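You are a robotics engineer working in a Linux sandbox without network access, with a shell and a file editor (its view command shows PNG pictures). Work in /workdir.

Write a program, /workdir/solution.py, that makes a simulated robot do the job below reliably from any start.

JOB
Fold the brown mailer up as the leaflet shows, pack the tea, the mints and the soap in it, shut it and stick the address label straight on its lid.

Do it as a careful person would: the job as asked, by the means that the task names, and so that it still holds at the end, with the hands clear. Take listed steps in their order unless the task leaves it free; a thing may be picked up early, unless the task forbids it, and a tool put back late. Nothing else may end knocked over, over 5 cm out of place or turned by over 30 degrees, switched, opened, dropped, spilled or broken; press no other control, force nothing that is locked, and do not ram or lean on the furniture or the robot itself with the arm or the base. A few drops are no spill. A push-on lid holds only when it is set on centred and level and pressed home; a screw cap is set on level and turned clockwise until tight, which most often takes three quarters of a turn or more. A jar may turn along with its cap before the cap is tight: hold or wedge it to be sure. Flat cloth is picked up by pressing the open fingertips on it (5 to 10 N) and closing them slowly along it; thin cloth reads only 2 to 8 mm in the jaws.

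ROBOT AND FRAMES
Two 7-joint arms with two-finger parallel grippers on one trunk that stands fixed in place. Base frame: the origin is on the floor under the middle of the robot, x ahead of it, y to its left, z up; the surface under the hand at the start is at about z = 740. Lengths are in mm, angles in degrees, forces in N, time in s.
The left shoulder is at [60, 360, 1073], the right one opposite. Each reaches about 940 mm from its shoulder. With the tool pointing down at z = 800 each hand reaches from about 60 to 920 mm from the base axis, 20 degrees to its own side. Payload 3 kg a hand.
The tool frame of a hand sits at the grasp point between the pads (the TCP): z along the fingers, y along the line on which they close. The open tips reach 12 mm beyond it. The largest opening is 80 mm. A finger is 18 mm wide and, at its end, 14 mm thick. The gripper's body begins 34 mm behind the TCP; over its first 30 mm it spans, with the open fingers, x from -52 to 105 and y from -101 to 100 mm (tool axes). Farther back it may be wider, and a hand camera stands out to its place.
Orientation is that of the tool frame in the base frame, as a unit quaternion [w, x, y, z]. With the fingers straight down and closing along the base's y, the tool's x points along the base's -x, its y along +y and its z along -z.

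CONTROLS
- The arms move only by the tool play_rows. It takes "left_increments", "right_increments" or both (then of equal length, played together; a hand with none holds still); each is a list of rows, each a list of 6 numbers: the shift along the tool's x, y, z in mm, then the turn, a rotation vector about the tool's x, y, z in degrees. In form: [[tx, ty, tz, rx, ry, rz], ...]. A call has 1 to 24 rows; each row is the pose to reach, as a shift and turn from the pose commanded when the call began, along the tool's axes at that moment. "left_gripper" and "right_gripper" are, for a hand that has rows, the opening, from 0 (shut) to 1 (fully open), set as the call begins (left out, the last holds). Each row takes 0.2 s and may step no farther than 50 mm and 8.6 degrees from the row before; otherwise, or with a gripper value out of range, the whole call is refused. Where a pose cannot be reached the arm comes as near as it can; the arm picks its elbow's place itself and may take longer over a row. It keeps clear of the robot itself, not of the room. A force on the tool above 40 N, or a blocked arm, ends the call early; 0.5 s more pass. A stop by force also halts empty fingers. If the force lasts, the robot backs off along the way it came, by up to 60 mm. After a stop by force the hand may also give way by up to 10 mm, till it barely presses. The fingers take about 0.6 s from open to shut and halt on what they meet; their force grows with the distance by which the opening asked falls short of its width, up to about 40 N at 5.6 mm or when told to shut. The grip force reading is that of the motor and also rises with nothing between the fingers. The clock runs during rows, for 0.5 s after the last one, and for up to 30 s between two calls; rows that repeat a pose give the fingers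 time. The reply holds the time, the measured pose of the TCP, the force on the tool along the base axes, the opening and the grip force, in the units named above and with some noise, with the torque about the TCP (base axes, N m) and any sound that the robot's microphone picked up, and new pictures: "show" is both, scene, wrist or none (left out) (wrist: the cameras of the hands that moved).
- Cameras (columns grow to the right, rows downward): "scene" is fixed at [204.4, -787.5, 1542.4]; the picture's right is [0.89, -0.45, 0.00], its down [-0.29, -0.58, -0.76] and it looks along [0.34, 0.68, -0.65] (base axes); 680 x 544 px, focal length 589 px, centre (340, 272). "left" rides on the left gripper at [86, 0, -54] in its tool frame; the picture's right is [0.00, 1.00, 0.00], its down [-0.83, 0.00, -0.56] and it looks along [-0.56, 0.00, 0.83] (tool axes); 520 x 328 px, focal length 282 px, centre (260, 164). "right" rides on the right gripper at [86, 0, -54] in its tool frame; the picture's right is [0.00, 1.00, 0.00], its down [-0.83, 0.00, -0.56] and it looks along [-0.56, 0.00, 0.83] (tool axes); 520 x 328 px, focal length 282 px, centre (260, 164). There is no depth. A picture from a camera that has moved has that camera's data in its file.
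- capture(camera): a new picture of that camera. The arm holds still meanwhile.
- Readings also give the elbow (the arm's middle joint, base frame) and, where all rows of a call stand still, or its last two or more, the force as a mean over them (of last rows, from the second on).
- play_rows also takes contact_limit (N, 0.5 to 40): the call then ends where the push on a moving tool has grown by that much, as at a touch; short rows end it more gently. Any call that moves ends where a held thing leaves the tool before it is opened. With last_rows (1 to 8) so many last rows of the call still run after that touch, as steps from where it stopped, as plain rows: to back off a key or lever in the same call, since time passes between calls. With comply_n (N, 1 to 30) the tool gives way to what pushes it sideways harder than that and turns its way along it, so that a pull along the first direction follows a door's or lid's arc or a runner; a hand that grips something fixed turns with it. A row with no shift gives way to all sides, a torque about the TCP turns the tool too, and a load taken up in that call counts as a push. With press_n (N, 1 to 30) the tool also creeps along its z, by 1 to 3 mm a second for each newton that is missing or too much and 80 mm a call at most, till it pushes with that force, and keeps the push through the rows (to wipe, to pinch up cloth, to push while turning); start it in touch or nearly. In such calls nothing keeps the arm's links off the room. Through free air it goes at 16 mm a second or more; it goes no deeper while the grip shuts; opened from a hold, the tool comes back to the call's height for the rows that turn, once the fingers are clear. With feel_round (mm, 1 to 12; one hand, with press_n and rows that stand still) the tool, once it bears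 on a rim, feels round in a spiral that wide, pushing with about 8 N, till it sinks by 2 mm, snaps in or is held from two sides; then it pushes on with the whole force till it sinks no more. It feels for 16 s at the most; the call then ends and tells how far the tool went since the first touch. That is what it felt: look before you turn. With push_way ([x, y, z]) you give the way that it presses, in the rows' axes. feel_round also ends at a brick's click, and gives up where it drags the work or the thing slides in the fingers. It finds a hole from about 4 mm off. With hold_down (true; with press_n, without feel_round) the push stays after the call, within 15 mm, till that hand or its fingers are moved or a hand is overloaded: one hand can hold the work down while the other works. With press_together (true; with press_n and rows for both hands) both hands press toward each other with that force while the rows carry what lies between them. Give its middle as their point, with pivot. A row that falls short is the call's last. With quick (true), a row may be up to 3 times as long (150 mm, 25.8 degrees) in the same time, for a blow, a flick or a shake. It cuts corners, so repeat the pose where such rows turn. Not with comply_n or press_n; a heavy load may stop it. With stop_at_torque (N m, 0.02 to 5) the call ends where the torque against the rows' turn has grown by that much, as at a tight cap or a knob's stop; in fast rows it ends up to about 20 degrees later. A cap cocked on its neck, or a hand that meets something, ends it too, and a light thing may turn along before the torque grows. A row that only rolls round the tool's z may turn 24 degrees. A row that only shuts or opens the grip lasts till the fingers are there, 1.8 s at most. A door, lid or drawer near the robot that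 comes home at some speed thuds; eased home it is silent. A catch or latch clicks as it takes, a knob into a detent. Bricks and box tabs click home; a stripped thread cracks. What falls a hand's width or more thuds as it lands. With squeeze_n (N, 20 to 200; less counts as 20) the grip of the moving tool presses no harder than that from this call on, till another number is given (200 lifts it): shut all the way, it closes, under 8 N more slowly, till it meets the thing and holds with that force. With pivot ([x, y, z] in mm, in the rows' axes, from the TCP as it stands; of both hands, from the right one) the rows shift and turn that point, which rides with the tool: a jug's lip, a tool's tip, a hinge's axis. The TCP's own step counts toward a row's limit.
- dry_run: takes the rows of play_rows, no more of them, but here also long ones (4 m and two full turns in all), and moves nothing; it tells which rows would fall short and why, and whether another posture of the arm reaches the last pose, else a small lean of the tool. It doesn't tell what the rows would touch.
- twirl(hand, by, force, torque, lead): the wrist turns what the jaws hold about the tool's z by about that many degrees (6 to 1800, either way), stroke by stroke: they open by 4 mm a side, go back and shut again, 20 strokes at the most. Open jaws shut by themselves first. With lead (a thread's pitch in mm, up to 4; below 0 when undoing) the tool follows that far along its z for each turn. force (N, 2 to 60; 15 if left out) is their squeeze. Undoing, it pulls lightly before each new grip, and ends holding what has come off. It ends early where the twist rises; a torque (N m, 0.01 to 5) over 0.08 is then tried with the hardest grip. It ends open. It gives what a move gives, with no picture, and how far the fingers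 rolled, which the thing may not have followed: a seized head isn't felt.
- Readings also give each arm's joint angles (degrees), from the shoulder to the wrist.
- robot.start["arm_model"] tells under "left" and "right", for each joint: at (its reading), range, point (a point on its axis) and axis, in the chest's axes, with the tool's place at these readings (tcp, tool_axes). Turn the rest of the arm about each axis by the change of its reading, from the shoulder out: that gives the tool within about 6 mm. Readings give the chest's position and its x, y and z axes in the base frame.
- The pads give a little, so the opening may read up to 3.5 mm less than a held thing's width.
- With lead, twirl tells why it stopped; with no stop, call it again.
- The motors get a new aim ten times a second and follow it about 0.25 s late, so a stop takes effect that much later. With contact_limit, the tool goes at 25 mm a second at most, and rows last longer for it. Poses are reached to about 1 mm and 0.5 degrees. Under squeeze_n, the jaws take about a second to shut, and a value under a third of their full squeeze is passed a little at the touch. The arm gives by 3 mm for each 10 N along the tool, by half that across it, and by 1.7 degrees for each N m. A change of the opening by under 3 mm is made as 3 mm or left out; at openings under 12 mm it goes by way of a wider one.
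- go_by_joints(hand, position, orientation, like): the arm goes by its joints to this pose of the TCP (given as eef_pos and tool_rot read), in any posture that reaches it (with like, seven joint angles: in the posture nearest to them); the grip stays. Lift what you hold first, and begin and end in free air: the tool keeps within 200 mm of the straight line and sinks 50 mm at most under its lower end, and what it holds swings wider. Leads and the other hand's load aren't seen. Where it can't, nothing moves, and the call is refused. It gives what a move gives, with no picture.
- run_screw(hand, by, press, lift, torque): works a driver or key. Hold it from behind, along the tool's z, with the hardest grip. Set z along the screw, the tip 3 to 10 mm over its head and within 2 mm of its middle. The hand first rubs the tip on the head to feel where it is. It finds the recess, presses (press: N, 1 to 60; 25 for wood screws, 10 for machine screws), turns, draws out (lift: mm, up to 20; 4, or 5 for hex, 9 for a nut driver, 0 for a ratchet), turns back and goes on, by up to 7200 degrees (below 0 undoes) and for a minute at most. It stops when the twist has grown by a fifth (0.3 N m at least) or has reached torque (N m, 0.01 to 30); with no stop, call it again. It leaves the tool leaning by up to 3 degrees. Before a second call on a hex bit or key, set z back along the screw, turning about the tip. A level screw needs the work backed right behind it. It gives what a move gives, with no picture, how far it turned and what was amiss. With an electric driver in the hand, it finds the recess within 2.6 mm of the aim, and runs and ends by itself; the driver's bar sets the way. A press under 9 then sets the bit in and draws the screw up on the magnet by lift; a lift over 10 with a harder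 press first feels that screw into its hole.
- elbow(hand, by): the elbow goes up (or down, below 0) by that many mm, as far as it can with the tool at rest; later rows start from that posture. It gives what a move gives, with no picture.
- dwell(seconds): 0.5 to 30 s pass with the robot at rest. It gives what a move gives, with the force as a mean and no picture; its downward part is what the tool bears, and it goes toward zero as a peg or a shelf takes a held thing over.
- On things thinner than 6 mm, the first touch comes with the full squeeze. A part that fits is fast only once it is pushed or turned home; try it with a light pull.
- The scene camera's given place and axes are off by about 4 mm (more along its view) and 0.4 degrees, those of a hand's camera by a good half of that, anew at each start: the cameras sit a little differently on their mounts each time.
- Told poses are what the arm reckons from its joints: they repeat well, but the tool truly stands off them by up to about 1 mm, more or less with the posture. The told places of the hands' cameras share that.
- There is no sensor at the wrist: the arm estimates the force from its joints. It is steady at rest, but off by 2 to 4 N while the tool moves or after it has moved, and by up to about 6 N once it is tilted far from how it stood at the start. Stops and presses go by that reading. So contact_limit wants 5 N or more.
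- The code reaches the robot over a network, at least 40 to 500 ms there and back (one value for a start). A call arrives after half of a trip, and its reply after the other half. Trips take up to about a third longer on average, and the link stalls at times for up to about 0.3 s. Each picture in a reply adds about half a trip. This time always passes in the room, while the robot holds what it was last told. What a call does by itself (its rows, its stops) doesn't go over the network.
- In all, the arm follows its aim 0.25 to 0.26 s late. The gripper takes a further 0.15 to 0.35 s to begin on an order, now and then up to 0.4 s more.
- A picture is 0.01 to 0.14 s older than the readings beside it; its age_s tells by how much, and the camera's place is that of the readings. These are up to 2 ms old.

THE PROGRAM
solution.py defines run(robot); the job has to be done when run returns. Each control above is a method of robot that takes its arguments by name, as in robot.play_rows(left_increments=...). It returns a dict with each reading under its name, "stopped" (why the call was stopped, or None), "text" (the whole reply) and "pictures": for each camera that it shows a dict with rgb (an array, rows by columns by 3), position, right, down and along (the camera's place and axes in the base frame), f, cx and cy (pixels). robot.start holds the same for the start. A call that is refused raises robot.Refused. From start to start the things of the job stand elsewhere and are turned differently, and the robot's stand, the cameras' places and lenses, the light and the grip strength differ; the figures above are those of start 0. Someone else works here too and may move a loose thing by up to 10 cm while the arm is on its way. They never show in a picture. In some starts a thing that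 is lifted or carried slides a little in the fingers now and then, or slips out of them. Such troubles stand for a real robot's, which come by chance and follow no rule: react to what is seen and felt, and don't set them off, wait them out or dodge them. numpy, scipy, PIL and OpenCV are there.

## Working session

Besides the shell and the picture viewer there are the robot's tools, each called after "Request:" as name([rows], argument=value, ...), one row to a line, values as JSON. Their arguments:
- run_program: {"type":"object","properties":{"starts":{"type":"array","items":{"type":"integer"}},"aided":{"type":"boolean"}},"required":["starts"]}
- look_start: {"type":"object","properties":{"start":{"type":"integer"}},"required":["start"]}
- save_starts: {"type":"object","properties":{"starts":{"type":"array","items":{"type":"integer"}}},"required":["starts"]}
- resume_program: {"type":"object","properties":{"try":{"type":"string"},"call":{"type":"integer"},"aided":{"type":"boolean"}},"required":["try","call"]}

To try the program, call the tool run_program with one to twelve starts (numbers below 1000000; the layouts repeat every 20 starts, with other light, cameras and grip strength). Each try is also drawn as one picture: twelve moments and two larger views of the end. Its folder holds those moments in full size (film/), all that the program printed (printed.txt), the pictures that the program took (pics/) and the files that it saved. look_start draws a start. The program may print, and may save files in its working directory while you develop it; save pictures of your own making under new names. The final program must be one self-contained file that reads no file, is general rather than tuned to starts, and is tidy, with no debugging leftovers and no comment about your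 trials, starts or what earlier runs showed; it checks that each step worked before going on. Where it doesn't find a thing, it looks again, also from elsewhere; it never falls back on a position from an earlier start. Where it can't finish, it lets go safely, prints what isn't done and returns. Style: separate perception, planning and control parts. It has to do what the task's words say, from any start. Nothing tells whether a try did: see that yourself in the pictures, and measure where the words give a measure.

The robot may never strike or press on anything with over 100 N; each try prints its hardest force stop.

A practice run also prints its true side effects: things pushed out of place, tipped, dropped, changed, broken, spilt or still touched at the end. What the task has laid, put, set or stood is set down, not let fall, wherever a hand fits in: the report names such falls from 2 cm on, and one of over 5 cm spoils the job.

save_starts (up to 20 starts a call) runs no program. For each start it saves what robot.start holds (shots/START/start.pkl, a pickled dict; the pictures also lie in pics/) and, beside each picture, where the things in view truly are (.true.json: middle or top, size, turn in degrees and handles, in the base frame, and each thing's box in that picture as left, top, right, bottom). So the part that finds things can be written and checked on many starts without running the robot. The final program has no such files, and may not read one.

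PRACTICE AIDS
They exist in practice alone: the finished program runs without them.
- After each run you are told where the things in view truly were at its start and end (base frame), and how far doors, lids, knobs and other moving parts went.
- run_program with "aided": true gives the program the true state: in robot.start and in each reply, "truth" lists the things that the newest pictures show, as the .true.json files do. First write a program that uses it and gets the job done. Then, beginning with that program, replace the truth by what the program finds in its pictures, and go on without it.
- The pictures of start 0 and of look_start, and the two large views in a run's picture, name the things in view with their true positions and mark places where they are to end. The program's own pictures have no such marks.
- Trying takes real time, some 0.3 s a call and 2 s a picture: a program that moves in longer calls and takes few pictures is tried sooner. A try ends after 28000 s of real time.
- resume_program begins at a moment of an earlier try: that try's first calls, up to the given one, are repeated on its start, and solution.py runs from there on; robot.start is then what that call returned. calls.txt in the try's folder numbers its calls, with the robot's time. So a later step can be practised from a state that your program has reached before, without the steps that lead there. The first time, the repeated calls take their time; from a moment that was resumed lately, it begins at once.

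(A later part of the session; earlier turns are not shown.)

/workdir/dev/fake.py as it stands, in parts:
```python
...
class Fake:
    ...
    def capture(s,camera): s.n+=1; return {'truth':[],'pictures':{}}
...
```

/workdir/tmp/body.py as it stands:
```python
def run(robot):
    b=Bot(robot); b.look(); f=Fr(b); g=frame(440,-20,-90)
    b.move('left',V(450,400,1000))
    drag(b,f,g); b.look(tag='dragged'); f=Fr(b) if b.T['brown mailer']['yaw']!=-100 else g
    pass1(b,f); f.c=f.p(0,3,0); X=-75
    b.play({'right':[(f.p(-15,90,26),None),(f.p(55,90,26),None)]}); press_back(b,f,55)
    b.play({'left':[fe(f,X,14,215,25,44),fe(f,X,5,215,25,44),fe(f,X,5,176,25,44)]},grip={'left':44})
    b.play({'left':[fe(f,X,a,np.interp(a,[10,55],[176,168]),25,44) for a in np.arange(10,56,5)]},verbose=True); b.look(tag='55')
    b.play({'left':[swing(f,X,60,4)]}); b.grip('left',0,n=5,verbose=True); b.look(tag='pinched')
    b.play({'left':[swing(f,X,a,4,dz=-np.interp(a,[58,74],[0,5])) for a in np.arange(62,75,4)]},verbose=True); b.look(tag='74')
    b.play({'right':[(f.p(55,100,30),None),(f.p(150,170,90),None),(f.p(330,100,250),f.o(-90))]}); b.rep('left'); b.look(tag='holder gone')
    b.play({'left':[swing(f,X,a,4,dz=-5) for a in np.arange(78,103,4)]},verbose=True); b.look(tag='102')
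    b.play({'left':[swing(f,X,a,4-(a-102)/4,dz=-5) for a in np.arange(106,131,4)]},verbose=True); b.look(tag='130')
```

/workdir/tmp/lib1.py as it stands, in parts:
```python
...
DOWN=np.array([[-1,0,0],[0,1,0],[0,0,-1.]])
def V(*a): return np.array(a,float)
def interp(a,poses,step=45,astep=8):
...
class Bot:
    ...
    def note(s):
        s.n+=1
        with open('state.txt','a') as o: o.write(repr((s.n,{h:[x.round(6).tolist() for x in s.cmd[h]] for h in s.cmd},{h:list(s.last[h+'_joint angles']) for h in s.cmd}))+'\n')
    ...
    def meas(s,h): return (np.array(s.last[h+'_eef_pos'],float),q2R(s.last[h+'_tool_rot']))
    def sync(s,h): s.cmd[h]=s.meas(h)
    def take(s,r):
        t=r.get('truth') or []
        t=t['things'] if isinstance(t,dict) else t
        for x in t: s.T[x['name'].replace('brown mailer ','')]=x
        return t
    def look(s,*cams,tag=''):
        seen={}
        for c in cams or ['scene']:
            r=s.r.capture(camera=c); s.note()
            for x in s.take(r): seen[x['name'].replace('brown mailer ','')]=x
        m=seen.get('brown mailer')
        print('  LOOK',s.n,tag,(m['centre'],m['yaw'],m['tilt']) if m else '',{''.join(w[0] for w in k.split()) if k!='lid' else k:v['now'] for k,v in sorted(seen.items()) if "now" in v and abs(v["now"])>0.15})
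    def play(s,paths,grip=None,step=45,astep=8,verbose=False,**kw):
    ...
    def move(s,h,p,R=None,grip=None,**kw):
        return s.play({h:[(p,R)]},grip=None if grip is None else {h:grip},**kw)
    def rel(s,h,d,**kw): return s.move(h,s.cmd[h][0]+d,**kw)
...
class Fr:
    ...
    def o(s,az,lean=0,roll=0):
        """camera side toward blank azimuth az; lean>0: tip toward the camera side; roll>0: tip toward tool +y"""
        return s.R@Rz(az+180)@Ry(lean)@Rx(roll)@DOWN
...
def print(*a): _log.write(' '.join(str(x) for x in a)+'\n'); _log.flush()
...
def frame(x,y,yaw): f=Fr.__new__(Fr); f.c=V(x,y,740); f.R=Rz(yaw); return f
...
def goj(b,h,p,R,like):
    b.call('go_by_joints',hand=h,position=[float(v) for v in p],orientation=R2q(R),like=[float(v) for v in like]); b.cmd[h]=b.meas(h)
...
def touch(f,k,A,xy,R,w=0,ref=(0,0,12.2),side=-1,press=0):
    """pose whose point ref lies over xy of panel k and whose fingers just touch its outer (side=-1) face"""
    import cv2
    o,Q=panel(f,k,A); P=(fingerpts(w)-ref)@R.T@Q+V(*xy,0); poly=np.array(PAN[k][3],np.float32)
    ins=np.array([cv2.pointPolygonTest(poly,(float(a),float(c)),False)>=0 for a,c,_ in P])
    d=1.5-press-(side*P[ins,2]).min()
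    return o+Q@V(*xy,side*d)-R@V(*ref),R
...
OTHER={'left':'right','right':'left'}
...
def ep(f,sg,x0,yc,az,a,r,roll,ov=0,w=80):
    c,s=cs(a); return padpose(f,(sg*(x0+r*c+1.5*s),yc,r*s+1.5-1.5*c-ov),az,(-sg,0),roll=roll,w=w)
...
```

```bash
cd /workdir
mkdir -p src; cat > src/arm.py <<'E'
LINKS = [(0, 333, 0), (0, 0, -90), (0, 316, 90), (82.5, 0, 90), (-82.5, 384, -90), (0, 0, 90), (88, 0, 90)]
JOINT_SIGN = vec(1, 1, 1, -1, 1, -1, 1)
JOINT_ZERO = vec(0, 0, 0, 0, 0, 180, 45)
JOINT_LOW = vec(-164, -99, -164, 6, -164, -33, -209)
JOINT_HIGH = vec(164, 99, 164, 174, 164, 179, 119)
ARM_FOOT = vec(60, -360, 740)
FLIP = vec(1, -1, 1)
# Balls that cover an arm: link (7 is the tool), centre in the link's frame, radius.
BALLS = np.array(
    [(2, 0, 0, z, 62) for z in (-220, -145, -70)] + [(3, 0, 0, z, 62) for z in (-60, 0, 60)]
    + [(4, 0, 0, z, 60) for z in (-310, -260, -210)] + [(4, 0, 82, z, 32) for z in (-180, -140, -100, -60)]
    + [(4, 0, 75, 0, 52), (6, 40, 40, 82, 30)] + [(5, 0, 0, z, 52) for z in (-70, -30, 10)]
    + [(6, 0, 0, z, 47) for z in (-45, -10, 25, 60)]
    + [(7, 0, y, z, 27) for y in (-80, -40, 0, 40, 80) for z in (-58, -95)]
    + [(7, 90, 0, -63, 19), (7, 55, 0, -82, 12), (7, -36, 0, -63, 24)], float)
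ON_HAND = BALLS[:, 0] == 7
SEEDS = np.array([(*shoulder, 120, *wrist, roll)
                  for shoulder in ((10, 10, 0), (15, 55, 0), (-20, 20, 30), (-50, 40, 55), (-70, 65, 70),
                                   (45, 20, -35), (65, 35, -55), (80, 50, -70))
                  for wrist in ((0, 70), (70, 50), (-70, 50)) for roll in (-130, -45, 40)], float)


def link_frames(joints):
    """Frames of the seven links and the tool of the right arm, for a stack of postures."""
    q = np.radians(JOINT_SIGN * joints + JOINT_ZERO)
    frames = np.zeros((len(q), 8, 4, 4))
    chain = np.eye(4)
    chain[:3, 3] = ARM_FOOT
    for i, (a, d, twist) in enumerate(LINKS):
        ca, sa = cos_sin(twist)
        c, s = np.cos(q[:, i]), np.sin(q[:, i])
        step = np.zeros((len(q), 4, 4))
        step[:, :3, 0] = np.c_[c, s * ca, s * sa]
        step[:, :3, 1] = np.c_[-s, c * ca, c * sa]
        step[:, :, 2:] = [[0, a], [-sa, -sa * d], [ca, ca * d], [0, 1]]
        frames[:, i] = chain = chain @ step
    tool = np.eye(4)
    tool[:3, :3], tool[2, 3] = rot_z(135), 207
    frames[:, 7] = chain @ tool
    return frames


def solve_joints(hand, joints, pose, rounds):
    """Least-motion inverse kinematics, as the arm does it. The left arm mirrors the right one."""
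    p, R = pose if hand == 'right' else (pose[0] * FLIP, pose[1] * np.outer(FLIP, FLIP))
    for _ in range(rounds):
        frames = link_frames(joints)
        tip = frames[:, 7, :3, 3]
        turn = Rotation.from_matrix(R @ frames[:, 7, :3, :3].transpose(0, 2, 1)).as_rotvec()
        miss = np.c_[(p - tip) / 1000, turn]
        if np.abs(miss).max() < 2e-4:
            break
        axes = frames[:, :7, :3, 2] * JOINT_SIGN[:, None]
        Jt = np.concatenate([np.cross(axes, tip[:, None] - frames[:, :7, :3, 3]) / 1000, axes], 2)
        change = np.degrees(Jt @ np.linalg.solve(Jt.transpose(0, 2, 1) @ Jt + 1e-5 * np.eye(6), miss[..., None]))[..., 0]
        change *= np.minimum(1, 12 / (np.abs(change).max(1, keepdims=True) + 1e-9))
        joints = np.clip(joints + change, JOINT_LOW, JOINT_HIGH)
    return joints, np.abs(miss).max(1) < 2e-3


def arm_balls(hand, joints):
    frames = link_frames(joints.reshape(-1, 7))[:, BALLS[:, 0].astype(int)]
    centres = (frames[..., :3, :3] @ BALLS[:, 1:4, None])[..., 0] + frames[..., :3, 3]
    return (centres if hand == 'right' else centres * FLIP).reshape(*joints.shape[:-1], -1, 3)


def arm_gap(balls_a, balls_b):
    """Least distance between two arms; hand against hand is left to the layout of each step."""
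    gaps = np.linalg.norm(balls_a[..., :, None, :] - balls_b[..., None, :, :], axis=-1)
    return (gaps - BALLS[:, 4, None] - BALLS[:, 4] + 100 * np.outer(ON_HAND, ON_HAND)).min()


def ways_along(hand, path, now):
    """Joint tracks that follow the path, best first, each with its merit (roughly degrees to spare)."""
    joints, good = solve_joints(hand, np.vstack([now, SEEDS]), path[0], 60)
    starts = []
    for q in joints[good]:
        if all(np.abs(q - other).max() > 10 for other in starts):
            starts.append(q)
    if not starts:
        return []
    track, good = [np.array(starts)], True
    for pose in spaced(path[0], path[1:], 30, 8):
        joints, reached = solve_joints(hand, track[-1], pose, 4)
        track.append(joints)
        good = good & reached
    ways = []
    for way in np.array(track + track[-1:]).transpose(1, 0, 2)[good & np.ones(len(starts), bool)]:
        spare = np.minimum(way - JOINT_LOW, JOINT_HIGH - way).min()
        haste = np.abs(np.diff(way, axis=0)).max()
        balls = arm_balls(hand, way[::3])
        height = (balls[:, :13, 2] - BALLS[:13, 4]).min() - TABLE
        merit = min(spare, 25, 45 - haste * 1.5, (height - 100) / 3) - np.abs(way[:, 2]).max() / 15
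        ways.append((merit - np.abs(way[0] - now).max() / 60, way, balls))
    return sorted(ways, key=lambda way: -way[0])


def choose_postures(paths, now):
    """Starting postures for the hands' paths that keep the joints free and the arms apart, and their merit."""
    options = [ways_along(hand, paths[hand], now[hand])[:10] if hand in paths
               else [(99, now[hand][None], arm_balls(hand, now[hand][None]))] for hand in HANDS]
    best = (-99, None)
    for merit_l, way_l, balls_l in options[0]:
        for merit_r, way_r, balls_r in options[1]:
            merit = min(merit_l, merit_r) + 0.01 * (min(merit_l, 25) + min(merit_r, 25))
            if merit > best[0]:
                few_l, few_r = (b[-1:] if len(b) < len(other) else b for b, other in ((balls_l, balls_r), (balls_r, balls_l)))
                merit = min(merit, arm_gap(few_l[:, None], few_r[None]) / 2 if len(few_l) != len(few_r) else arm_gap(few_l, few_r) / 2)
            if merit > best[0]:
                best = (merit, {'left': way_l[0], 'right': way_r[0]})
    return best
E
cat >> tmp/lib1.py <<'E'
vec=V; cos_sin=cs; rot_z=Rz; Rotation=Rot; TABLE=740; HANDS=('left','right'); spaced=interp
#ARM
def ready(b,paths):
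    m,q=choose_postures(paths,{h:np.array(b.last[h+'_joint angles']) for h in HANDS}); print('   merit',round(m,1),{h:q[h].round().tolist() for h in paths} if q else None)
    return q
HOME=[20,0,10,130,0,55,-10]
def home(b,h):
    p=b.cmd[h][0]; b.move(h,V(p[0],p[1],max(p[2],930))); goj(b,h,V(450,380 if h=='left' else -380,1020),DOWN,HOME)
def foldflat(b,f,sg,x0,L,yc,az,hold_xy,pre=2.0,top=176,tag='',hl=-20):
    w='right' if sg>0 else 'left'; h=OTHER[w]; e=lambda *a,**k:ep(f,sg,x0,yc,az,*a,**k)
    RH=f.o(-az,hl); H=lambda z:touch(f,'base',{},hold_xy,RH,80,side=1,press=-z); p,R=e(0,L+7,2.5)
    P1=[e(a,L-pre,2.5+a,ov=-.3) for a in (0,1,2,4,6,8,10,*range(13,41,3))]
    P2=[e(a,np.interp(a,[3,40,70],[L-5,L-8,L-13]),np.interp(a,[50,100],[25,3])) for a in list(range(7,top-3,6))+[top]]
    q=ready(b,{h:[H(170),H(0)],w:[(p+V(0,0,190),R)]+P1+P2})
    goj(b,h,*H(170),q[h]); b.play({h:[H(20),H(4)]},grip={h:80}); b.play({h:[H(-7)]},step=1.5,verbose=True)
    goj(b,w,p+V(0,0,190),R,q[w]); b.play({w:[(p+V(0,0,20),R),(p+V(0,0,5),R)]},grip={w:80})
    b.play({w:[(p+V(0,0,-.3),R),(e(0,L-pre,2.5)[0]+V(0,0,-.3),R)]},step=1,verbose=True)
    b.play({w:P1},verbose=True); b.look(tag=tag+' 40')
    b.play({w:[e(a,np.interp(a,[14,22,40],[L+10,L+3,L-pre]),max(a,25)) for a in np.arange(37,12,-3)]}); b.look(tag=tag+' free')
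    b.play({w:[e(3,L+10,25),e(3,L-5,25)]},step=5,verbose=True)
    b.play({w:P2},verbose=True); b.look(tag=tag+' top')
    b.play({w:[e(a,L-13,3) for a in range(top-10,69,-10)]}); b.rel(w,V(0,0,100)); b.look(tag=tag+' rest')
    home(b,w); home(b,h)
E
cat > mk <<'E'
#!/bin/bash
# usage: ./mk [RUN CALL] < body.py
cd /workdir; sed -e '/^#ARM/r src/arm.py' tmp/lib1.py > solution.py
if [ -n "$1" ]; then echo "RESUME=$(grep -h "^($2, " runs/$1*/state.txt)" >> solution.py; fi
cat >> solution.py
E
./mk <<'E'
def run(robot):
    b=Bot(robot); b.look(); home(b,'left'); h='right'; f=frame(424,-83,-100)
    for g in (frame(470,-25,-70),frame(480,-20,-92)):
        P=lambda f,pr:touch(f,'base',{},(0,20),f.o(-90,25),80,side=1,press=pr)
        b.play({h:[P(f,-60),P(f,-5)]},grip={h:80}); b.play({h:[P(f,2.5)]},step=1.2,verbose=True)
        b.play({h:[P(g,2.5)]},step=4,astep=1.5,verbose=True); b.play({h:[P(g,-60)]}); home(b,h); b.look(tag=str(g.c)); f=Fr(b) if b.T['brown mailer']['yaw']!=-100 else g
    for sg,sy in((-1,1),(1,1),(-1,-1),(1,-1)):
        foldflat(b,f,sg,99.9,57.6,sy*95,sy*90,(-sg*25,-sy*10),tag=str((sg,sy)))
E
time python dev/fake.py 9; grep merit log.txt
```

```text
calls 101 flagged 18
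[call 45] gap (16.4, 'cable', 'feeder') low (16.9, 'shank', 'right') short 0.0 {'r': [-60, 76, 65, 128, -57, 26, -141]}
[call 98] gap (19.6, 'l5c', 'body') low (192.2, 'shank', 'right') short 0.0 {'r': [-64, 41, 99, 149, -53, 51, 78]}
[call 96] gap (19.9, 'l5c', 'body') low (94.2, 'shank', 'right') short 0.0 {'r': [-58, 39, 91, 149, -56, 46, 80]}
[call 51] gap (20.2, 'lamp', 'lamp') low (22.6, 'shank', 'right') short 0.0 {'r': [-20, 60, 53, 109, -65, 46, -109]}
   merit 13.5 {'right': [57.0, 4.0, -19.0, 143.0, -33.0, 22.0, 69.0], 'left': [-43.0, 45.0, 76.0, 117.0, -50.0, 60.0, -124.0]}
   merit 16.1 {'left': [61.0, 7.0, -20.0, 138.0, -28.0, 22.0, 65.0], 'right': [-52.0, 42.0, 79.0, 123.0, -48.0, 57.0, -124.0]}
   merit 14.8 {'right': [-34.0, 52.0, 77.0, 114.0, -38.0, 74.0, -117.0], 'left': [57.0, -12.0, -21.0, 153.0, -4.0, 37.0, 37.0]}
   merit 11.5 {'left': [-26.0, 55.0, 75.0, 107.0, -39.0, 77.0, -118.0], 'right': [-76.0, 48.0, 106.0, 153.0, -55.0, 58.0, 75.0]}
real	0m3.482s
user	0m3.578s
sys	0m0.048s
```

Request:
run_program(starts=[9], aided=true)

```text
start 9: the program crashed; ended at 97 s after 49 calls; force stops 1, the hardest at 50 N; side effects: wo box is still touched; picture: runs/045_start9/film.png
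truly, at the start (base frame, mm): brown mailer middle [424.0, -83.0, 741.0], turned -100.0 degrees; tea middle [649.0, 225.0, 750.0], turned 138.0 degrees; brown mailer inside top [428.0, -83.0, 743.0], turned -100.0 degrees; mints middle [349.0, 289.0, 749.0], turned -126.0 degrees; soap middle [568.0, 356.0, 750.0], turned -34.0 degrees; address label middle [539.0, -387.0, 815.0], turned -125.0 degrees; brown mailer left inner wall middle [460.0, 121.0, 741.0], turned to 0.0 degrees (shut 90.0, open 0.0); brown mailer left wall top middle [453.0, 87.0, 741.0], turned to 0.0 degrees (shut 90.0, open 0.0); brown mailer left outer wall middle [447.0, 51.0, 741.0], turned to 0.0 degrees (shut 90.0, open 0.0); brown mailer left back ear middle [537.0, 27.0, 741.0], turned to 0.0 degrees (shut 90.0, open 0.0); brown mailer right lid wing middle [588.0, -229.0, 741.0], turned to 0.0 degrees (shut 90.0, open 0.0); brown mailer left front ear middle [354.0, 59.0, 741.0], turned to -0.0 degrees (shut 90.0, open 0.0); brown mailer lid middle [607.0, -115.0, 741.0], turned to -0.0 degrees (shut 90.0, open 0.0); brown mailer tuck flap middle [695.0, -130.0, 741.0], turned to -0.0 degrees (shut 90.0, open 0.0); label feeder middle [573.0, -411.0, 777.0], turned -125.0 degrees; brown mailer right back ear middle [493.0, -224.0, 741.0], turned to 0.0 degrees (shut 90.0, open 0.0)
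truly, at the end (base frame, mm): brown mailer middle [461.0, -40.0, 742.0], turned -95.0 degrees; tea middle [649.0, 225.0, 750.0], turned 138.0 degrees; brown mailer inside top [465.0, -40.0, 743.0], turned -95.0 degrees; soap middle [568.0, 356.0, 750.0], turned -34.0 degrees; address label middle [539.0, -387.0, 815.0], turned -125.0 degrees; brown mailer right back ear middle [541.0, -175.0, 742.0], turned to 0.2 degrees (shut 90.0, open 0.0); brown mailer front wall middle [368.0, -31.0, 742.0], turned to 0.0 degrees (shut 90.0, open 0.0); brown mailer right lid wing middle [637.0, -173.0, 742.0], turned to 0.0 degrees (shut 90.0, open 0.0); brown mailer right outer wall middle [448.0, -175.0, 742.0], turned to 0.0 degrees (shut 90.0, open 0.0); brown mailer right wall top middle [445.0, -211.0, 742.0], turned to -0.0 degrees (shut 90.0, open 0.0); brown mailer back wall middle [555.0, -49.0, 742.0], turned to -0.0 degrees (shut 90.0, open 0.0); brown mailer left outer wall middle [474.0, 95.0, 742.0], turned to 0.0 degrees (shut 90.0, open 0.0); brown mailer right inner wall middle [442.0, -246.0, 742.0], turned to -0.0 degrees (shut 90.0, open 0.0); brown mailer left front ear middle [381.0, 96.0, 742.0], turned to 0.0 degrees (shut 90.0, open 0.0); brown mailer left wall top middle [477.0, 131.0, 742.0], turned to -0.0 degrees (shut 90.0, open 0.0); brown mailer left back ear middle [565.0, 78.0, 744.0], turned to 5.8 degrees (shut 90.0, open 0.0)
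truly, parts that move: brown mailer left inner wall turns from 90 (shut) to 0 (open) degrees: 0 at the start, 0 to 0 on the way, -0 at the end; brown mailer left wall top turns from 90 (shut) to 0 (open) degrees: 0 at the start, 0 to 0 on the way, -0 at the end; brown mailer left outer wall turns from 90 (shut) to 0 (open) degrees: 0 at the start, 0 to 0 on the way, 0 at the end; brown mailer left back ear turns from 90 (shut) to 0 (open) degrees: 0 at the start, 0 to 5.8 on the way, 5.8 at the end; brown mailer right lid wing turns from 90 (shut) to 0 (open) degrees: 0 at the start, 0 to 0 on the way, 0 at the end; brown mailer left front ear turns from 90 (shut) to 0 (open) degrees: -0 at the start, -0 to -0 on the way, 0 at the end; brown mailer lid turns from 90 (shut) to 0 (open) degrees: -0 at the start, -0 to -0 on the way, 0 at the end; brown mailer tuck flap turns from 90 (shut) to 0 (open) degrees: -0 at the start, -0 to -0 on the way, -0 at the end
Traceback (most recent call last):
  File "solution.py", line 324, in run
    foldflat(b,f,sg,99.9,57.6,sy*95,sy*90,(-sg*25,-sy*10),tag=str((sg,sy)))
    ~~~~~~~~^^^^^^^^^^^^^^^^^^^^^^^^^^^^^^^^^^^^^^^^^^^^^^^^^^^^^^^^^^^^^^^
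  File "solution.py", line 313, in foldflat
    b.play({w:[e(3,L+10,25),e(3,L-5,25)]},step=5,verbose=True)
    ~~~~~~^^^^^^^^^^^^^^^^^^^^^^^^^^^^^^^^^^^^^^^^^^^^^^^^^^^^
  File "solution.py", line 65, in play
    raise RuntimeError('short')
RuntimeError: short
```

```bash
cd /workdir; cut -c1-170 runs/045*/log.txt | sed -e 's/rerr=\[[^]]*\]//' -e 's/ w=80.0 g=0..//' | grep -v merit
```

```text
  LOOK 1  ([424.0, -83.0, 741.0], -100.0, 0) {}
   #5 right p=[448.6 -87.6 757.7] err=[-0.2 -0.2  2.4]  F=[-0.8, -2.6, 6.5]
   #6 right p=[493.9 -17.  757.7] err=[ 0.3 -0.6  2.4]  F=[-0.5, -3.7, 4.2]
  LOOK 10 [470. -25. 740.] ([449.0, -50.0, 742.0], -95.0, 0) {}
   #12 right p=[473.6 -51.4 757.8] err=[-0.5  0.8  2.5]  F=[-0.6, -1.7, 2.8]
   #13 right p=[505.  -20.4 757.8] err=[-0.1  0.5  2.5]  F=[-1.6, 0.2, 2.7]
  LOOK 17 [480. -20. 740.] ([460.0, -40.0, 741.0], -95.0, 0) {}
   #20 right p=[443.5 -63.5 757.2] err=[-0.2  0.2  6.7]  F=[-1.5, -3.4, 15.0]
   #23 left p=[564.1  68.7 754.1] err=[-0.7  1.4  0.5]  F=[-0.4, 2.9, 0.7]
   #24 left p=[564.3  73.2 812.7] err=[-1.  -0.3  0.3]  F=[1.6, -1.8, 2.9]
  LOOK 25 (-1, 1) 40 ([460.0, -40.0, 741.0], -95.0, 0) {'lbe': 3.4}
  LOOK 27 (-1, 1) free ([460.0, -40.0, 741.0], -95.0, 0) {'lbe': 3.4}
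   #28 left p=[565.2  75.5 773.2] err=[-0.   2.8  2.5]  F=[0.3, 7.3, 9.0]
   #30 left p=[555.7 -32.3 760.7] err=[-0.4 -0.2  0.3]  F=[-0.6, -1.5, 0.3]
  LOOK 31 (-1, 1) top ([461.0, -40.0, 741.0], -96.0, 0) {'lbe': 5.8}
  LOOK 34 (-1, 1) rest ([461.0, -40.0, 741.0], -96.0, 0) {'lbe': 5.8}
   #41 left p=[447.5 -14.7 757.1] err=[-0.6 -0.8  6.6]  F=[0.0, 0.5, 13.9]
   #44 right p=[ 543.6 -167.2  753.8] err=[-0.9 -3.3  0.2]  F=[-1.1, -7.7, 2.4]
   #45 right p=[ 542.8 -170.5  812. ] err=[-1.2 -0.5 -0.4]  F=[-0.7, -1.6, -2.2]
  LOOK 46 (1, 1) 40 ([461.0, -40.0, 741.0], -95.0, 0) {'lbe': 5.8, 'rbe': 0.2}
  LOOK 48 (1, 1) free ([461.0, -40.0, 741.0], -95.0, 0) {'lbe': 5.8, 'rbe': 0.2}
   TXT ['stopped in row 6 (right hand): the force on the tool passed its limit at 50 N (the readings are from after the stop); the commanded pose is now the measured one'
   #49 right p=[ 542.8 -180.5  773. ] err=[ -1.3 -11.3   2.3]  F=[-0.3, -2.4, -1.1]
```

```bash
cd /workdir; sed -n '/^def run/,$p' runs/015*/solution.py | cut -c1-260; cut -c1-175 runs/015*/printed.txt | sed -e 's/rerr=\[[^]]*\]//' -e 's/ w=80.0 g=0..//' | head -40
```

```text
def run(robot):
    b=Bot(robot); b.look(); f=Fr(b); print(b.T['brown mailer'])
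    RH=f.o(-90); RL=f.o(-90)
    b.play({'right':[(f.p(120,0,120),RH)],'left':[(f.p(-220,0,120),RL)]},grip={'right':60,'left':80})
    b.move('right',f.p(120,0,30)); b.move('right',f.p(120,0,18))
    b.move('right',f.p(120,0,9),step=1,verbose=True)
    for kind,lean,pre in [('p',2.5,1.5),('p',2.5,3),('p',2,2),('s',0,2),('s',8,2),('s',15,2),('s',8,4),('p',2.5,2),('p',2.5,1),('p',4,2)]:
        if kind=='p':
            w=80; R=f.o(-90,0,-lean)
            sg=1 if (R[:,1]@f.R[:,0])<0 else -1
            if (R[:,2]@f.R[:,0])<0: R=f.o(-90,0,lean)
            corner=V(0,sg*40,12.2); dz=14.2*math.sin(math.radians(lean))
        else:
            w=0; R=f.o(180,lean); corner=V(-8.6,0,12.2); dz=0
        def at(h,pre): return f.p(-238.3+pre+h*h/400-(3*math.tan(math.radians(lean)) if kind=='s' else 0),0,h+dz)-R@corner
        b.move('left',at(0,-8)+V(0,0,25),R,grip=w); b.move('left',at(0,-6)+V(0,0,4),R)
        b.move('left',at(0,-3)-V(0,0,0.7),step=1,verbose=True)
        b.move('left',at(0,pre)-V(0,0,0.7),step=1.5,verbose=True)
        b.play({'left':[(at(x,pre),R) for x in np.linspace(0,20,6)]},step=20,verbose=True)
        b.look('left','scene',tag=f'{kind} {lean} {pre}'); print('     Z',zs(b))
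        b.play({'left':[(at(20,-8),R),(at(25,-8),R),(at(25,18),R),(at(8,18),R)]},step=20)
        b.move('left',at(2,18),step=1)
        b.rel('left',V(0,0,20))
  LOOK  ([424.0, -83.0, 741.0], -100.0, 0) {}
{'name': 'brown mailer', 'centre': [424.0, -83.0, 741.0], 'size': [206.0, 123.0, 3.0], 'yaw': -100.0, 'tilt': 0, 'foot_top_z': [740.0, 743.0]}
   t=6.6 right p=[ 403.1 -201.6  755. ] err=[-0.1 -0.4  6. ]  F=[-5.9, -3.3, 17.0] w=60.1 g=0.2
   t=10.2 left p=[459.1 115.7 754.2] err=[ 0.  -0.1  0.3]  F=[1.1, -0.8, 0.9]
   t=11.4 left p=[458.7 112.7 754.1] err=[0.4 1.3 0.2]  F=[1.7, 2.4, 0.9]
   t=13.2 left p=[458.2 111.1 774.5] err=[ 0.1  0.7 -0.1]  F=[1.2, 0.9, 0.2]
  LOOK p 2.5 1.5 ([424.0, -83.0, 741.0], -100.0, 0) {'liw': 3.2, 'low': 5.4, 'lwt': 3.6}
     Z {'liw': 755.0, 'lwt': 748.0, 'low': 745.0}
   t=21.4 left p=[458.9 115.9 754.2] err=[-0.2  0.1  0.3]  F=[0.8, 0.4, -0.3]
   t=22.9 left p=[458.3 112.8 754.1] err=[0.3 2.9 0.2]  F=[1.1, 7.0, 1.5]
   t=24.7 left p=[457.9 110.9 774.2] err=[ 0.1  2.  -0.4]  F=[2.7, 3.1, -0.5]
  LOOK p 2.5 3 ([424.0, -83.0, 741.0], -100.0, 0) {'liw': 5.2, 'low': 3.3, 'lwt': 5.5}
     Z {'liw': 754.0, 'lwt': 746.0, 'low': 743.0}
   t=33.2 left p=[459.2 115.5 753.8] err=[ 0.2 -0.2  0.4]  F=[0.5, -1.2, 0.9]
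   t=34.6 left p=[458.7 112.5 753.7] err=[0.5 1.7 0.3]  F=[0.2, 5.3, 3.7]
   t=36.4 left p=[458.5 111.2 773.3] err=[ 0.5  1.4 -0.8]  F=[2.7, 3.4, 0.2]
  LOOK p 2 2 ([424.0, -83.0, 741.0], -100.0, 0) {'liw': 3.6, 'low': 4.6, 'lwt': 4.0}
     Z {'liw': 754.0, 'lwt': 747.0, 'low': 744.0}
   t=46.8 left p=[467.1 163.4 752. ] err=[-0.3  0.3  0.5]  F=[0.1, -1.0, 0.5] w=0.0 g=24.2
   t=48.2 left p=[466.7 160.6 752.1] err=[0.2 2.4 0.6]  F=[0.0, 5.1, 2.5] w=0.0 g=24.1
   t=50.0 left p=[466.6 157.4 771.7] err=[ 0.2  0.2 -0.5]  F=[0.8, -1.2, -0.2] w=0.0 g=23.8
  LOOK s 0 2 ([424.0, -83.0, 741.0], -100.0, 0) {'liw': 0.9, 'lwt': 1.1}
     Z {'liw': 743.0}
   t=59.8 left p=[467.2 161.9 753.3] err=[0.  0.1 0.7]  F=[1.1, -0.5, 1.6] w=0.0 g=24.4
   t=61.2 left p=[466.9 159.  753.1] err=[0.6 2.2 0.5]  F=[0.5, 3.5, 4.1] w=0.0 g=24.5
   t=63.1 left p=[465.9 155.7 772.7] err=[-0.2 -0.2 -0.6]  F=[-0.4, -0.6, 0.4] w=0.0 g=24.2
  LOOK s 8 2 ([424.0, -83.0, 741.0], -100.0, 0) {'liw': 0.9, 'lwt': 0.8}
     Z {'liw': 743.0}
   t=71.2 left p=[466.5 160.5 754.2] err=[-0.4  0.   0.9]  F=[0.2, -1.4, 4.1] w=0.0 g=24.2
   t=72.7 left p=[466.3 157.7 753.9] err=[0.2 2.1 0.6]  F=[1.0, 4.9, 5.4] w=0.0 g=24.1
   t=74.5 left p=[465.9 156.  773.2] err=[ 0.   1.4 -0.8]  F=[2.1, 2.0, -1.2] w=0.0 g=23.7
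  LOOK s 15 2 ([424.0, -83.0, 741.0], -100.0, 0) {'liw': 3.5, 'low': 4.7, 'lwt': 3.8}
     Z {'liw': 754.0, 'lwt': 747.0, 'low': 744.0}
   t=82.9 left p=[467.8 161.9 753.1] err=[0.6 0.1 0.5]  F=[2.3, -1.4, 2.2] w=0.0 g=24.0
   t=84.5 left p=[467.1 158.9 753. ] err=[1.2 4.  0.4]  F=[1.1, 8.2, 4.4] w=0.0 g=24.7
   t=86.3 left p=[465.3 154.1 772.7] err=[-0.5  0.2 -0.6]  F=[-0.7, -1.5, 0.5] w=0.0 g=24.4
  LOOK s 8 4 ([424.0, -83.0, 741.0], -100.0, 0) {}
     Z {}
   t=96.7 left p=[459.5 116.4 754.6] err=[0.4 0.6 0.7]  F=[0.6, -2.2, 1.3]
   t=98.1 left p=[458.7 112.6 754.1] err=[0.5 1.7 0.2]  F=[3.7, 3.2, 3.1]
```

```bash
cd /workdir; ./mk 045 17 <<'E'
def run(robot):
    b=Bot(robot); f=frame(460.4,-40,-95.3); L=57.6
    for sg in (1,-1):
        w='right' if sg>0 else 'left'; h=OTHER[w]; az=90; e=lambda *a,**k:ep(f,sg,99.9,92,az,*a,**k); key='right back ear' if sg>0 else 'left back ear'
        RH=f.o(-az,-20); H=lambda z:touch(f,'base',{},(-sg*25,-10),RH,80,side=1,press=-z); p,R=e(0,L+7,2.5)
        q=ready(b,{h:[H(170),H(0)],w:[(p+V(0,0,190),R),(p,R),e(20,L,20)]})
        goj(b,h,*H(170),q[h]); b.play({h:[H(20),H(4)]},grip={h:80}); b.play({h:[H(-8)]},step=1.5)
        goj(b,w,p+V(0,0,190),R,q[w]); b.play({w:[(p+V(0,0,20),R),(p+V(0,0,5),R)]},grip={w:80})
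        def st():
            p,R=b.meas(w); return 'err',(f.R.T@(p-b.cmd[w][0])).round(1).tolist(),'F',(f.R.T@b.last[w+'_wrist_force']).round(1).tolist()
        for ro,pre,dz,rows,follow in ((2.5,2,.3,10,1),(2.5,2,.3,3,0),(2.5,2,2,10,1),(2.5,2,2,3,0),(2.5,3.5,2,3,0),(2.5,1.2,2,3,0),(8,2,2,3,0),(8,3.5,2,3,1),(15,2.5,2,3,0)):
            dn=V(0,0,14.2*math.sin(math.radians(ro))*0-dz); E=lambda a,r:e(a,r,ro+a*follow,ov=0)
            p,R=E(0,L+6); b.play({w:[(p+V(0,0,14),R),(p+V(0,0,3),R)]}); b.move(w,p+dn,step=1.5); s0=st()
            b.move(w,E(0,L-pre)[0]+dn,step=1.2); s1=st()
            b.play({w:[E(a,L-pre) for a in np.linspace(0,11,rows+1)]}); s2=st(); b.take(b.r.capture(camera=w)); b.note()
            print(w[0],ro,pre,dz,rows,follow,'=>',b.T[key]['now'],s0[1][2],s0[3][2],'|',*s1,'|',*s2)
            b.play({w:[E(3,L-pre+.5),E(3,L+6)]},step=4)
        b.rel(w,V(0,0,60)); home(b,w); home(b,h)
E
python dev/fake.py 9 2>&1 | tail -3
```

```text
[call 71] gap (18.9, 'body', 'feeder') low (15.9, 'shank', 'right') short 0.0 {'r': [-6, 31, 24, 136, 12, 10, -172]}
[call 76] gap (18.9, 'body', 'feeder') low (15.8, 'shank', 'right') short 0.0 {'r': [-6, 31, 24, 136, 12, 10, -172]}
[call 73] gap (19.9, 'body', 'feeder') low (10.9, 'shank', 'right') short 0.0 {'r': [-4, 33, 23, 135, 11, 10, -171]}
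```

Request:
resume_program(try="045_start9", call=17, aided=true)

```text
start 9: the program crashed; ended at 143 s after 73 calls; force stops 1, the hardest at 40 N; side effects: wo box is still touched; picture: runs/046_start9/film.png
truly, at the start (base frame, mm): brown mailer middle [424.0, -83.0, 741.0], turned -100.0 degrees; tea middle [649.0, 225.0, 750.0], turned 138.0 degrees; brown mailer inside top [428.0, -83.0, 743.0], turned -100.0 degrees; mints middle [349.0, 289.0, 749.0], turned -126.0 degrees; soap middle [568.0, 356.0, 750.0], turned -34.0 degrees; address label middle [539.0, -387.0, 815.0], turned -125.0 degrees; brown mailer left inner wall middle [460.0, 121.0, 741.0], turned to 0.0 degrees (shut 90.0, open 0.0); brown mailer left wall top middle [453.0, 87.0, 741.0], turned to 0.0 degrees (shut 90.0, open 0.0); brown mailer left outer wall middle [447.0, 51.0, 741.0], turned to 0.0 degrees (shut 90.0, open 0.0); brown mailer left back ear middle [537.0, 27.0, 741.0], turned to 0.0 degrees (shut 90.0, open 0.0); brown mailer right lid wing middle [588.0, -229.0, 741.0], turned to 0.0 degrees (shut 90.0, open 0.0); brown mailer left front ear middle [354.0, 59.0, 741.0], turned to -0.0 degrees (shut 90.0, open 0.0); brown mailer lid middle [607.0, -115.0, 741.0], turned to -0.0 degrees (shut 90.0, open 0.0); brown mailer tuck flap middle [695.0, -130.0, 741.0], turned to -0.0 degrees (shut 90.0, open 0.0); label feeder middle [573.0, -411.0, 777.0], turned -125.0 degrees; brown mailer right back ear middle [493.0, -224.0, 741.0], turned to 0.0 degrees (shut 90.0, open 0.0)
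truly, at the end (base frame, mm): brown mailer middle [460.0, -41.0, 741.0], turned -95.0 degrees; tea middle [649.0, 225.0, 750.0], turned 138.0 degrees; brown mailer inside top [464.0, -41.0, 743.0], turned -95.0 degrees; soap middle [568.0, 356.0, 750.0], turned -34.0 degrees; address label middle [539.0, -387.0, 815.0], turned -125.0 degrees; brown mailer left back ear middle [564.0, 77.0, 742.0], turned to 1.2 degrees (shut 90.0, open 0.0); brown mailer front wall middle [366.0, -32.0, 742.0], turned to 0.0 degrees (shut 90.0, open 0.0); brown mailer left lid wing middle [657.0, 57.0, 742.0], turned to 0.0 degrees (shut 90.0, open 0.0); brown mailer left outer wall middle [473.0, 95.0, 742.0], turned to 0.0 degrees (shut 90.0, open 0.0); brown mailer left wall top middle [476.0, 130.0, 742.0], turned to -0.0 degrees (shut 90.0, open 0.0); brown mailer back wall middle [553.0, -50.0, 742.0], turned to -0.0 degrees (shut 90.0, open 0.0); brown mailer right outer wall middle [447.0, -176.0, 742.0], turned to 0.0 degrees (shut 90.0, open 0.0); brown mailer left inner wall middle [480.0, 166.0, 742.0], turned to -0.0 degrees (shut 90.0, open 0.0); brown mailer right front ear middle [355.0, -159.0, 742.0], turned to 0.0 degrees (shut 90.0, open 0.0); brown mailer right wall top middle [443.0, -212.0, 742.0], turned to -0.0 degrees (shut 90.0, open 0.0); brown mailer right back ear middle [540.0, -176.0, 742.0], turned to 0.0 degrees (shut 90.0, open 0.0)
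truly, parts that move: brown mailer left inner wall turns from 90 (shut) to 0 (open) degrees: 0 at the start, 0 to 0 on the way, -0 at the end; brown mailer left wall top turns from 90 (shut) to 0 (open) degrees: 0 at the start, 0 to 0 on the way, -0 at the end; brown mailer left outer wall turns from 90 (shut) to 0 (open) degrees: 0 at the start, 0 to 0 on the way, 0 at the end; brown mailer left back ear turns from 90 (shut) to 0 (open) degrees: 0 at the start, 0 to 1.2 on the way, 1.2 at the end; brown mailer right lid wing turns from 90 (shut) to 0 (open) degrees: 0 at the start, 0 to 0 on the way, 0 at the end; brown mailer left front ear turns from 90 (shut) to 0 (open) degrees: -0 at the start, -0 to -0 on the way, 0 at the end; brown mailer lid turns from 90 (shut) to 0 (open) degrees: -0 at the start, -0 to -0 on the way, -0 at the end; brown mailer tuck flap turns from 90 (shut) to 0 (open) degrees: -0 at the start, -0 to -0 on the way, -0 at the end
Traceback (most recent call last):
  File "solution.py", line 332, in run
    b.play({w:[E(a,L-pre) for a in np.linspace(0,11,rows+1)]}); s2=st(); b.take(b.r.capture(camera=w)); b.note()
    ~~~~~~^^^^^^^^^^^^^^^^^^^^^^^^^^^^^^^^^^^^^^^^^^^^^^^^^^^^
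  File "solution.py", line 65, in play
    raise RuntimeError('short')
RuntimeError: short
```

```bash
cd /workdir; cut -c1-170 runs/046*/log.txt | grep -v merit | tr -d ','
```

```text
r 2.5 2 0.3 10 1 => 10.8 0.5 1.4 | err [1.7 0.4 0.3] F [5.1 0.4 1.9] | err [1.2 0.4 0.5] F [5.4 -0.7 -1.3]
r 2.5 2 0.3 3 0 => 11.3 1.0 1.8 | err [1.8 0.7 0.7] F [4.4 -0.5 2.3] | err [1.5 0.5 -0.2] F [2.7 1.6 -1.7]
r 2.5 2 2 10 1 => 12.0 2.2 5.4 | err [2.1 1.0 1.9] F [5.5 -1.1 6.8] | err [1.0 0.8 0.6] F [4.0 0.6 -0.8]
r 2.5 2 2 3 0 => 11.3 2.4 4.6 | err [2.3 1.1 2.1] F [4.0 -2.3 3.5] | err [1.3 0.7 -0.1] F [3.9 1.0 -1.0]
r 2.5 3.5 2 3 0 => 10.5 2.4 3.0 | err [3.2 0.8 2.1] F [8.3 -1.3 4.4] | err [3.2 0.9 -0.7] F [5.6 -1.2 -0.2]
r 2.5 1.2 2 3 0 => 11.1 2.3 1.8 | err [2.3 1.0 2.2] F [4.1 -2.0 2.6] | err [0.6 0.5 0.1] F [2.4 -0.8 -2.7]
r 8 2 2 3 0 => 0.5 3.4 8.8 | err [3.9 1.4 3.1] F [8.0 -3.0 8.6] | err [0.5 0.5 0.1] F [0.4 -0.9 -0.4]
r 8 3.5 2 3 1 => 1.0 3.1 8.0 | err [2.9 1.3 3.3] F [6.6 -2.3 7.3] | err [0.6 -0.0 -0.3] F [-0.5 -1.1 -0.7]
r 15 2.5 2 3 0 => -0.0 4.6 10.1 | err [5.0 1.6 4.2] F [10.5 -3.9 8.7] | err [0.8 0.2 -0.5] F [2.2 -1.3 0.2]
   TXT ['stopped in row 4 (right hand): the force on the tool passed its limit at 40 N (the readings are from after the stop); the commanded pose is now the measured one'
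   #90 left p=[564.4  70.1 756.4] err=[  1.4   0.4 -15.4] rerr=[ 9.5 -0.8  0.6] F=[0.2 -1.0 -1.0] w=80.0 g=0.1
```

```bash
cd /workdir
cat >> tmp/lib1.py <<'E'
def holdon(b,h,pose,F=15):
    p,R=pose; b.play({h:[(p+V(0,0,20),R),(p+V(0,0,3),R)]},grip={h:80}); b.play({h:[(p-V(0,0,3),R)]},step=1.5)
    b.play({h:[b.cmd[h]]*8},press_n=F,hold_down=True,push_way=[float(v) for v in R.T@V(0,0,-1)]); b.sync(h)
def stat(b,f,w):
    p,R=b.meas(w); return 'err %s F %s'%((f.R.T@(p-b.cmd[w][0])).round(1).tolist(),(f.R.T@b.last[w+'_wrist_force']).round(1).tolist())
def peek(b,w,key): b.take(b.r.capture(camera=w)); b.note(); return b.T[key]['now']
E
./mk 045 17 <<'E'
def run(robot):
    b=Bot(robot); f=frame(460.4,-40,-95.3); L=57.6
    for sg,sy,pre,fol in ((1,1,3.2,1),(-1,1,3.2,.5),(-1,-1,4.5,1),(1,-1,2.2,.75)):
        w='right' if sg>0 else 'left'; h=OTHER[w]; az=90*sy; e=lambda *a,**k:ep(f,sg,99.9,92*sy,az,*a,**k); key=w+(' back ear' if sy>0 else ' front ear')
        RH=f.o(-az,-20); H=lambda z:touch(f,'base',{},(-sg*25,-10*sy),RH,80,side=1,press=-z); p,R=e(0,L+6,2.5)
        ro=lambda a:np.interp(a,[0,45,60,110],[2.5,2.5+45*fol,2.5+45*fol,3]); E=lambda a,r:e(a,r-np.interp(a,[45,75],[0,10]),ro(a),ov=-.5)
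        q=ready(b,{h:[H(170),H(0)],w:[(p+V(0,0,190),R),(p,R)]+[E(a,L) for a in range(0,177,8)]})
        goj(b,h,*H(170),q[h]); holdon(b,h,H(0),18); print(key,pre,fol,'holder',stat(b,f,h))
        goj(b,w,p+V(0,0,190),R,q[w]); b.play({w:[(p+V(0,0,20),R),(p+V(0,0,4),R)]},grip={w:80})
        b.move(w,p-V(0,0,.3),step=1.5); b.move(w,e(0,L-2,2.5)[0]-V(0,0,.3),step=1.5); print('  ',stat(b,f,w))
        r=L-2+sg*(f.R.T@(b.meas(w)[0]-b.cmd[w][0]))[0]-pre; r=min(max(r,L-7),L); b.move(w,e(0,r,2.5)[0]-V(0,0,.3),step=1.5); print('  r',round(r,1),stat(b,f,w))
        for A in (range(0,19,3),range(22,47,4),list(range(52,173,6))+[176]):
            b.play({w:[E(a,r) for a in A]}); s=stat(b,f,w); now=peek(b,w,key); print('  ',b.n,A[-1],'=>',now,s)
            if now<A[-1]-15 or now<9: break
        else: b.play({w:[e(a,r-10,3) for a in range(166,69,-10)]})
        b.rel(w,V(0,0,100)); b.look(tag='rest'); home(b,w); home(b,h)
E
python dev/fake.py 9 2>&1 | tail -5
```

```text
                                                        ~~~~^^^^^^^^^
  File "/workdir/solution.py", line 322, in peek
    def peek(b,w,key): b.take(b.r.capture(camera=w)); b.note(); return b.T[key]['now']
                                                                       ~~~^^^^^
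KeyError: 'right front ear'
```

```bash
cd /workdir; sed -i "s/return b.T\[key\]\['now'\]/return b.T.get(key,{'now':999})['now']/" tmp/lib1.py solution.py; sed -i 's/if now<A\[-1\]-15 or now<9: break/if (now<A[-1]-15 or now<9) and b.last["time"]: break/' solution.py; python dev/fake.py 9 2>&1 | tail -5
```

```text
calls 105 flagged 13
[call 29] gap (11.1, 'body', 'feeder') low (29.9, 'shank', 'right') short 0.0 {'r': [-67, 76, 63, 135, -58, 20, -142]}
[call 53] gap (16.3, 'lamp', 'lamp') low (22.9, 'shank', 'left') short 0.0 {'l': [-18, 72, 63, 103, -75, 58, -109]}
[call 31] gap (16.4, 'lamp', 'lamp') low (22.9, 'shank', 'right') short 0.0 {'r': [-22, 54, 51, 116, -64, 41, -105]}
[call 75] gap (16.4, 'lamp', 'lamp') low (22.8, 'shank', 'left') short 0.0 {'l': [-17, 54, 58, 132, -78, 42, 94]}
```

Request:
resume_program(try="045_start9", call=17, aided=true)

```text
start 9: the program crashed; ended at 128 s after 53 calls; force stops 1, the hardest at 40 N; side effects: wo box is still touched; wo box front is still touched; picture: runs/047_start9/film.png
truly, at the start (base frame, mm): brown mailer middle [424.0, -83.0, 741.0], turned -100.0 degrees; tea middle [649.0, 225.0, 750.0], turned 138.0 degrees; brown mailer inside top [428.0, -83.0, 743.0], turned -100.0 degrees; mints middle [349.0, 289.0, 749.0], turned -126.0 degrees; soap middle [568.0, 356.0, 750.0], turned -34.0 degrees; address label middle [539.0, -387.0, 815.0], turned -125.0 degrees; brown mailer left inner wall middle [460.0, 121.0, 741.0], turned to 0.0 degrees (shut 90.0, open 0.0); brown mailer left wall top middle [453.0, 87.0, 741.0], turned to 0.0 degrees (shut 90.0, open 0.0); brown mailer left outer wall middle [447.0, 51.0, 741.0], turned to 0.0 degrees (shut 90.0, open 0.0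); brown mailer left back ear middle [537.0, 27.0, 741.0], turned to 0.0 degrees (shut 90.0, open 0.0); brown mailer right lid wing middle [588.0, -229.0, 741.0], turned to 0.0 degrees (shut 90.0, open 0.0); brown mailer left front ear middle [354.0, 59.0, 741.0], turned to -0.0 degrees (shut 90.0, open 0.0); brown mailer lid middle [607.0, -115.0, 741.0], turned to -0.0 degrees (shut 90.0, open 0.0); brown mailer tuck flap middle [695.0, -130.0, 741.0], turned to -0.0 degrees (shut 90.0, open 0.0); label feeder middle [573.0, -411.0, 777.0], turned -125.0 degrees; brown mailer right back ear middle [493.0, -224.0, 741.0], turned to 0.0 degrees (shut 90.0, open 0.0)
truly, at the end (base frame, mm): brown mailer middle [461.0, -41.0, 741.0], turned -95.0 degrees; tea middle [649.0, 225.0, 750.0], turned 138.0 degrees; brown mailer inside top [465.0, -41.0, 743.0], turned -95.0 degrees; address label middle [539.0, -387.0, 815.0], turned -125.0 degrees; brown mailer left front ear middle [379.0, 93.0, 742.0], turned to 0.1 degrees (shut 90.0, open 0.0); brown mailer back wall middle [555.0, -49.0, 741.0], turned to -0.0 degrees (shut 90.0, open 0.0); brown mailer left outer wall middle [472.0, 94.0, 742.0], turned to 0.0 degrees (shut 90.0, open 0.0); brown mailer left wall top middle [475.0, 130.0, 742.0], turned to -0.0 degrees (shut 90.0, open 0.0); brown mailer front wall middle [368.0, -34.0, 741.0], turned to -0.0 degrees (shut 90.0, open 0.0); brown mailer right back ear middle [546.0, -148.0, 769.0], turned to 89.7 degrees (shut 90.0, open 0.0); brown mailer right outer wall middle [450.0, -177.0, 742.0], turned to 0.0 degrees (shut 90.0, open 0.0); brown mailer left inner wall middle [478.0, 165.0, 742.0], turned to -0.0 degrees (shut 90.0, open 0.0); brown mailer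 left back ear middle [562.0, 51.0, 769.0], turned to 90.4 degrees (shut 90.0, open 0.0); brown mailer right front ear middle [359.0, -161.0, 742.0], turned to 0.0 degrees (shut 90.0, open 0.0); brown mailer right wall top middle [447.0, -212.0, 742.0], turned to -0.0 degrees (shut 90.0, open 0.0); brown mailer lid middle [647.0, -56.0, 742.0], turned to 0.0 degrees (shut 90.0, open 0.0)
truly, parts that move: brown mailer left inner wall turns from 90 (shut) to 0 (open) degrees: 0 at the start, 0 to 0 on the way, -0 at the end; brown mailer left wall top turns from 90 (shut) to 0 (open) degrees: 0 at the start, 0 to 0 on the way, -0 at the end; brown mailer left outer wall turns from 90 (shut) to 0 (open) degrees: 0 at the start, 0 to 0 on the way, 0 at the end; brown mailer left back ear turns from 90 (shut) to 0 (open) degrees: 0 at the start, 0 to 172 on the way, 90.4 at the end; brown mailer right lid wing turns from 90 (shut) to 0 (open) degrees: 0 at the start, 0 to 0.1 on the way, 0.1 at the end; brown mailer left front ear turns from 90 (shut) to 0 (open) degrees: -0 at the start, -0 to 0.1 on the way, 0.1 at the end; brown mailer lid turns from 90 (shut) to 0 (open) degrees: -0 at the start, -0 to -0 on the way, 0 at the end; brown mailer tuck flap turns from 90 (shut) to 0 (open) degrees: -0 at the start, -0 to -0 on the way, -0 at the end
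Traceback (most recent call last):
  File "solution.py", line 334, in run
    r=L-2+sg*(f.R.T@(b.meas(w)[0]-b.cmd[w][0]))[0]-pre; r=min(max(r,L-7),L); b.move(w,e(0,r,2.5)[0]-V(0,0,.3),step=1.5); print('  r',round(r,1),stat(b,f,w))
                                                                             ~~~~~~^^^^^^^^^^^^^^^^^^^^^^^^^^^^^^^^^^^^
  File "solution.py", line 76, in move
    return s.play({h:[(p,R)]},grip=None if grip is None else {h:grip},**kw)
           ~~~~~~^^^^^^^^^^^^^^^^^^^^^^^^^^^^^^^^^^^^^^^^^^^^^^^^^^^^^^^^^^
  File "solution.py", line 65, in play
    raise RuntimeError('short')
RuntimeError: short
```

```bash
cd /workdir; cut -c1-200 runs/047*/log.txt | grep -v merit | tr -d ','
```

```text
right back ear 3.2 1 holder err [0.0 0.0 0.0] F [-5.1 -2.1 17.9]
   err [1.7 0.3 0.7] F [8.7 -2.5 -1.1]
  r 54.1 err [2.5 0.7 0.6] F [8.8 -1.8 -0.5]
   28 18 => 17.6 err [1.7 1.1 0.6] F [6.4 1.7 -0.6]
   30 46 => 44.5 err [1.3 0.9 1.5] F [2.6 -0.9 -1.6]
   32 176 => 172.0 err [-0.8 0.4 2.1] F [0.0 -1.4 3.9]
  LOOK 35 rest ([461.0 -40.0 741.0] -95.0 0) {'rbe': 89.7}
left back ear 3.2 0.5 holder err [0.0 0.0 0.0] F [2.5 -1.0 18.5]
   err [-2.4 1.4 0.6] F [-3.6 -2.2 2.7]
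  r 54.8 err [-2.9 1.6 0.5] F [-4.9 -2.3 3.2]
   50 18 => 16.5 err [-2.7 1.9 -0.9] F [-2.9 2.0 1.4]
   52 46 => 44.5 err [-1.8 1.6 1.1] F [-5.7 2.3 3.7]
   54 176 => 172.0 err [0.0 0.4 1.9] F [0.9 -0.4 6.5]
  LOOK 57 rest ([461.0 -40.0 741.0] -95.0 0) {'lbe': 90.4 'rbe': 89.7}
left front ear 4.5 1 holder err [0.0 0.0 0.0] F [5.8 -5.2 16.2]
   err [-1.4 -0.3 0.5] F [-3.2 1.6 4.1]
   TXT ['stopped in row 3 (right hand): the force on the tool passed its limit at 40 N (the readings are from after the stop); the commanded pose is now the measured one']
   #70 left p=[379.   83.6 754.1] err=[-0.2  2.6  0.5] rerr=[ 0.7 -0.   0.1] F=[0.3 -1.1 1.4] w=80.0 g=0.1
```

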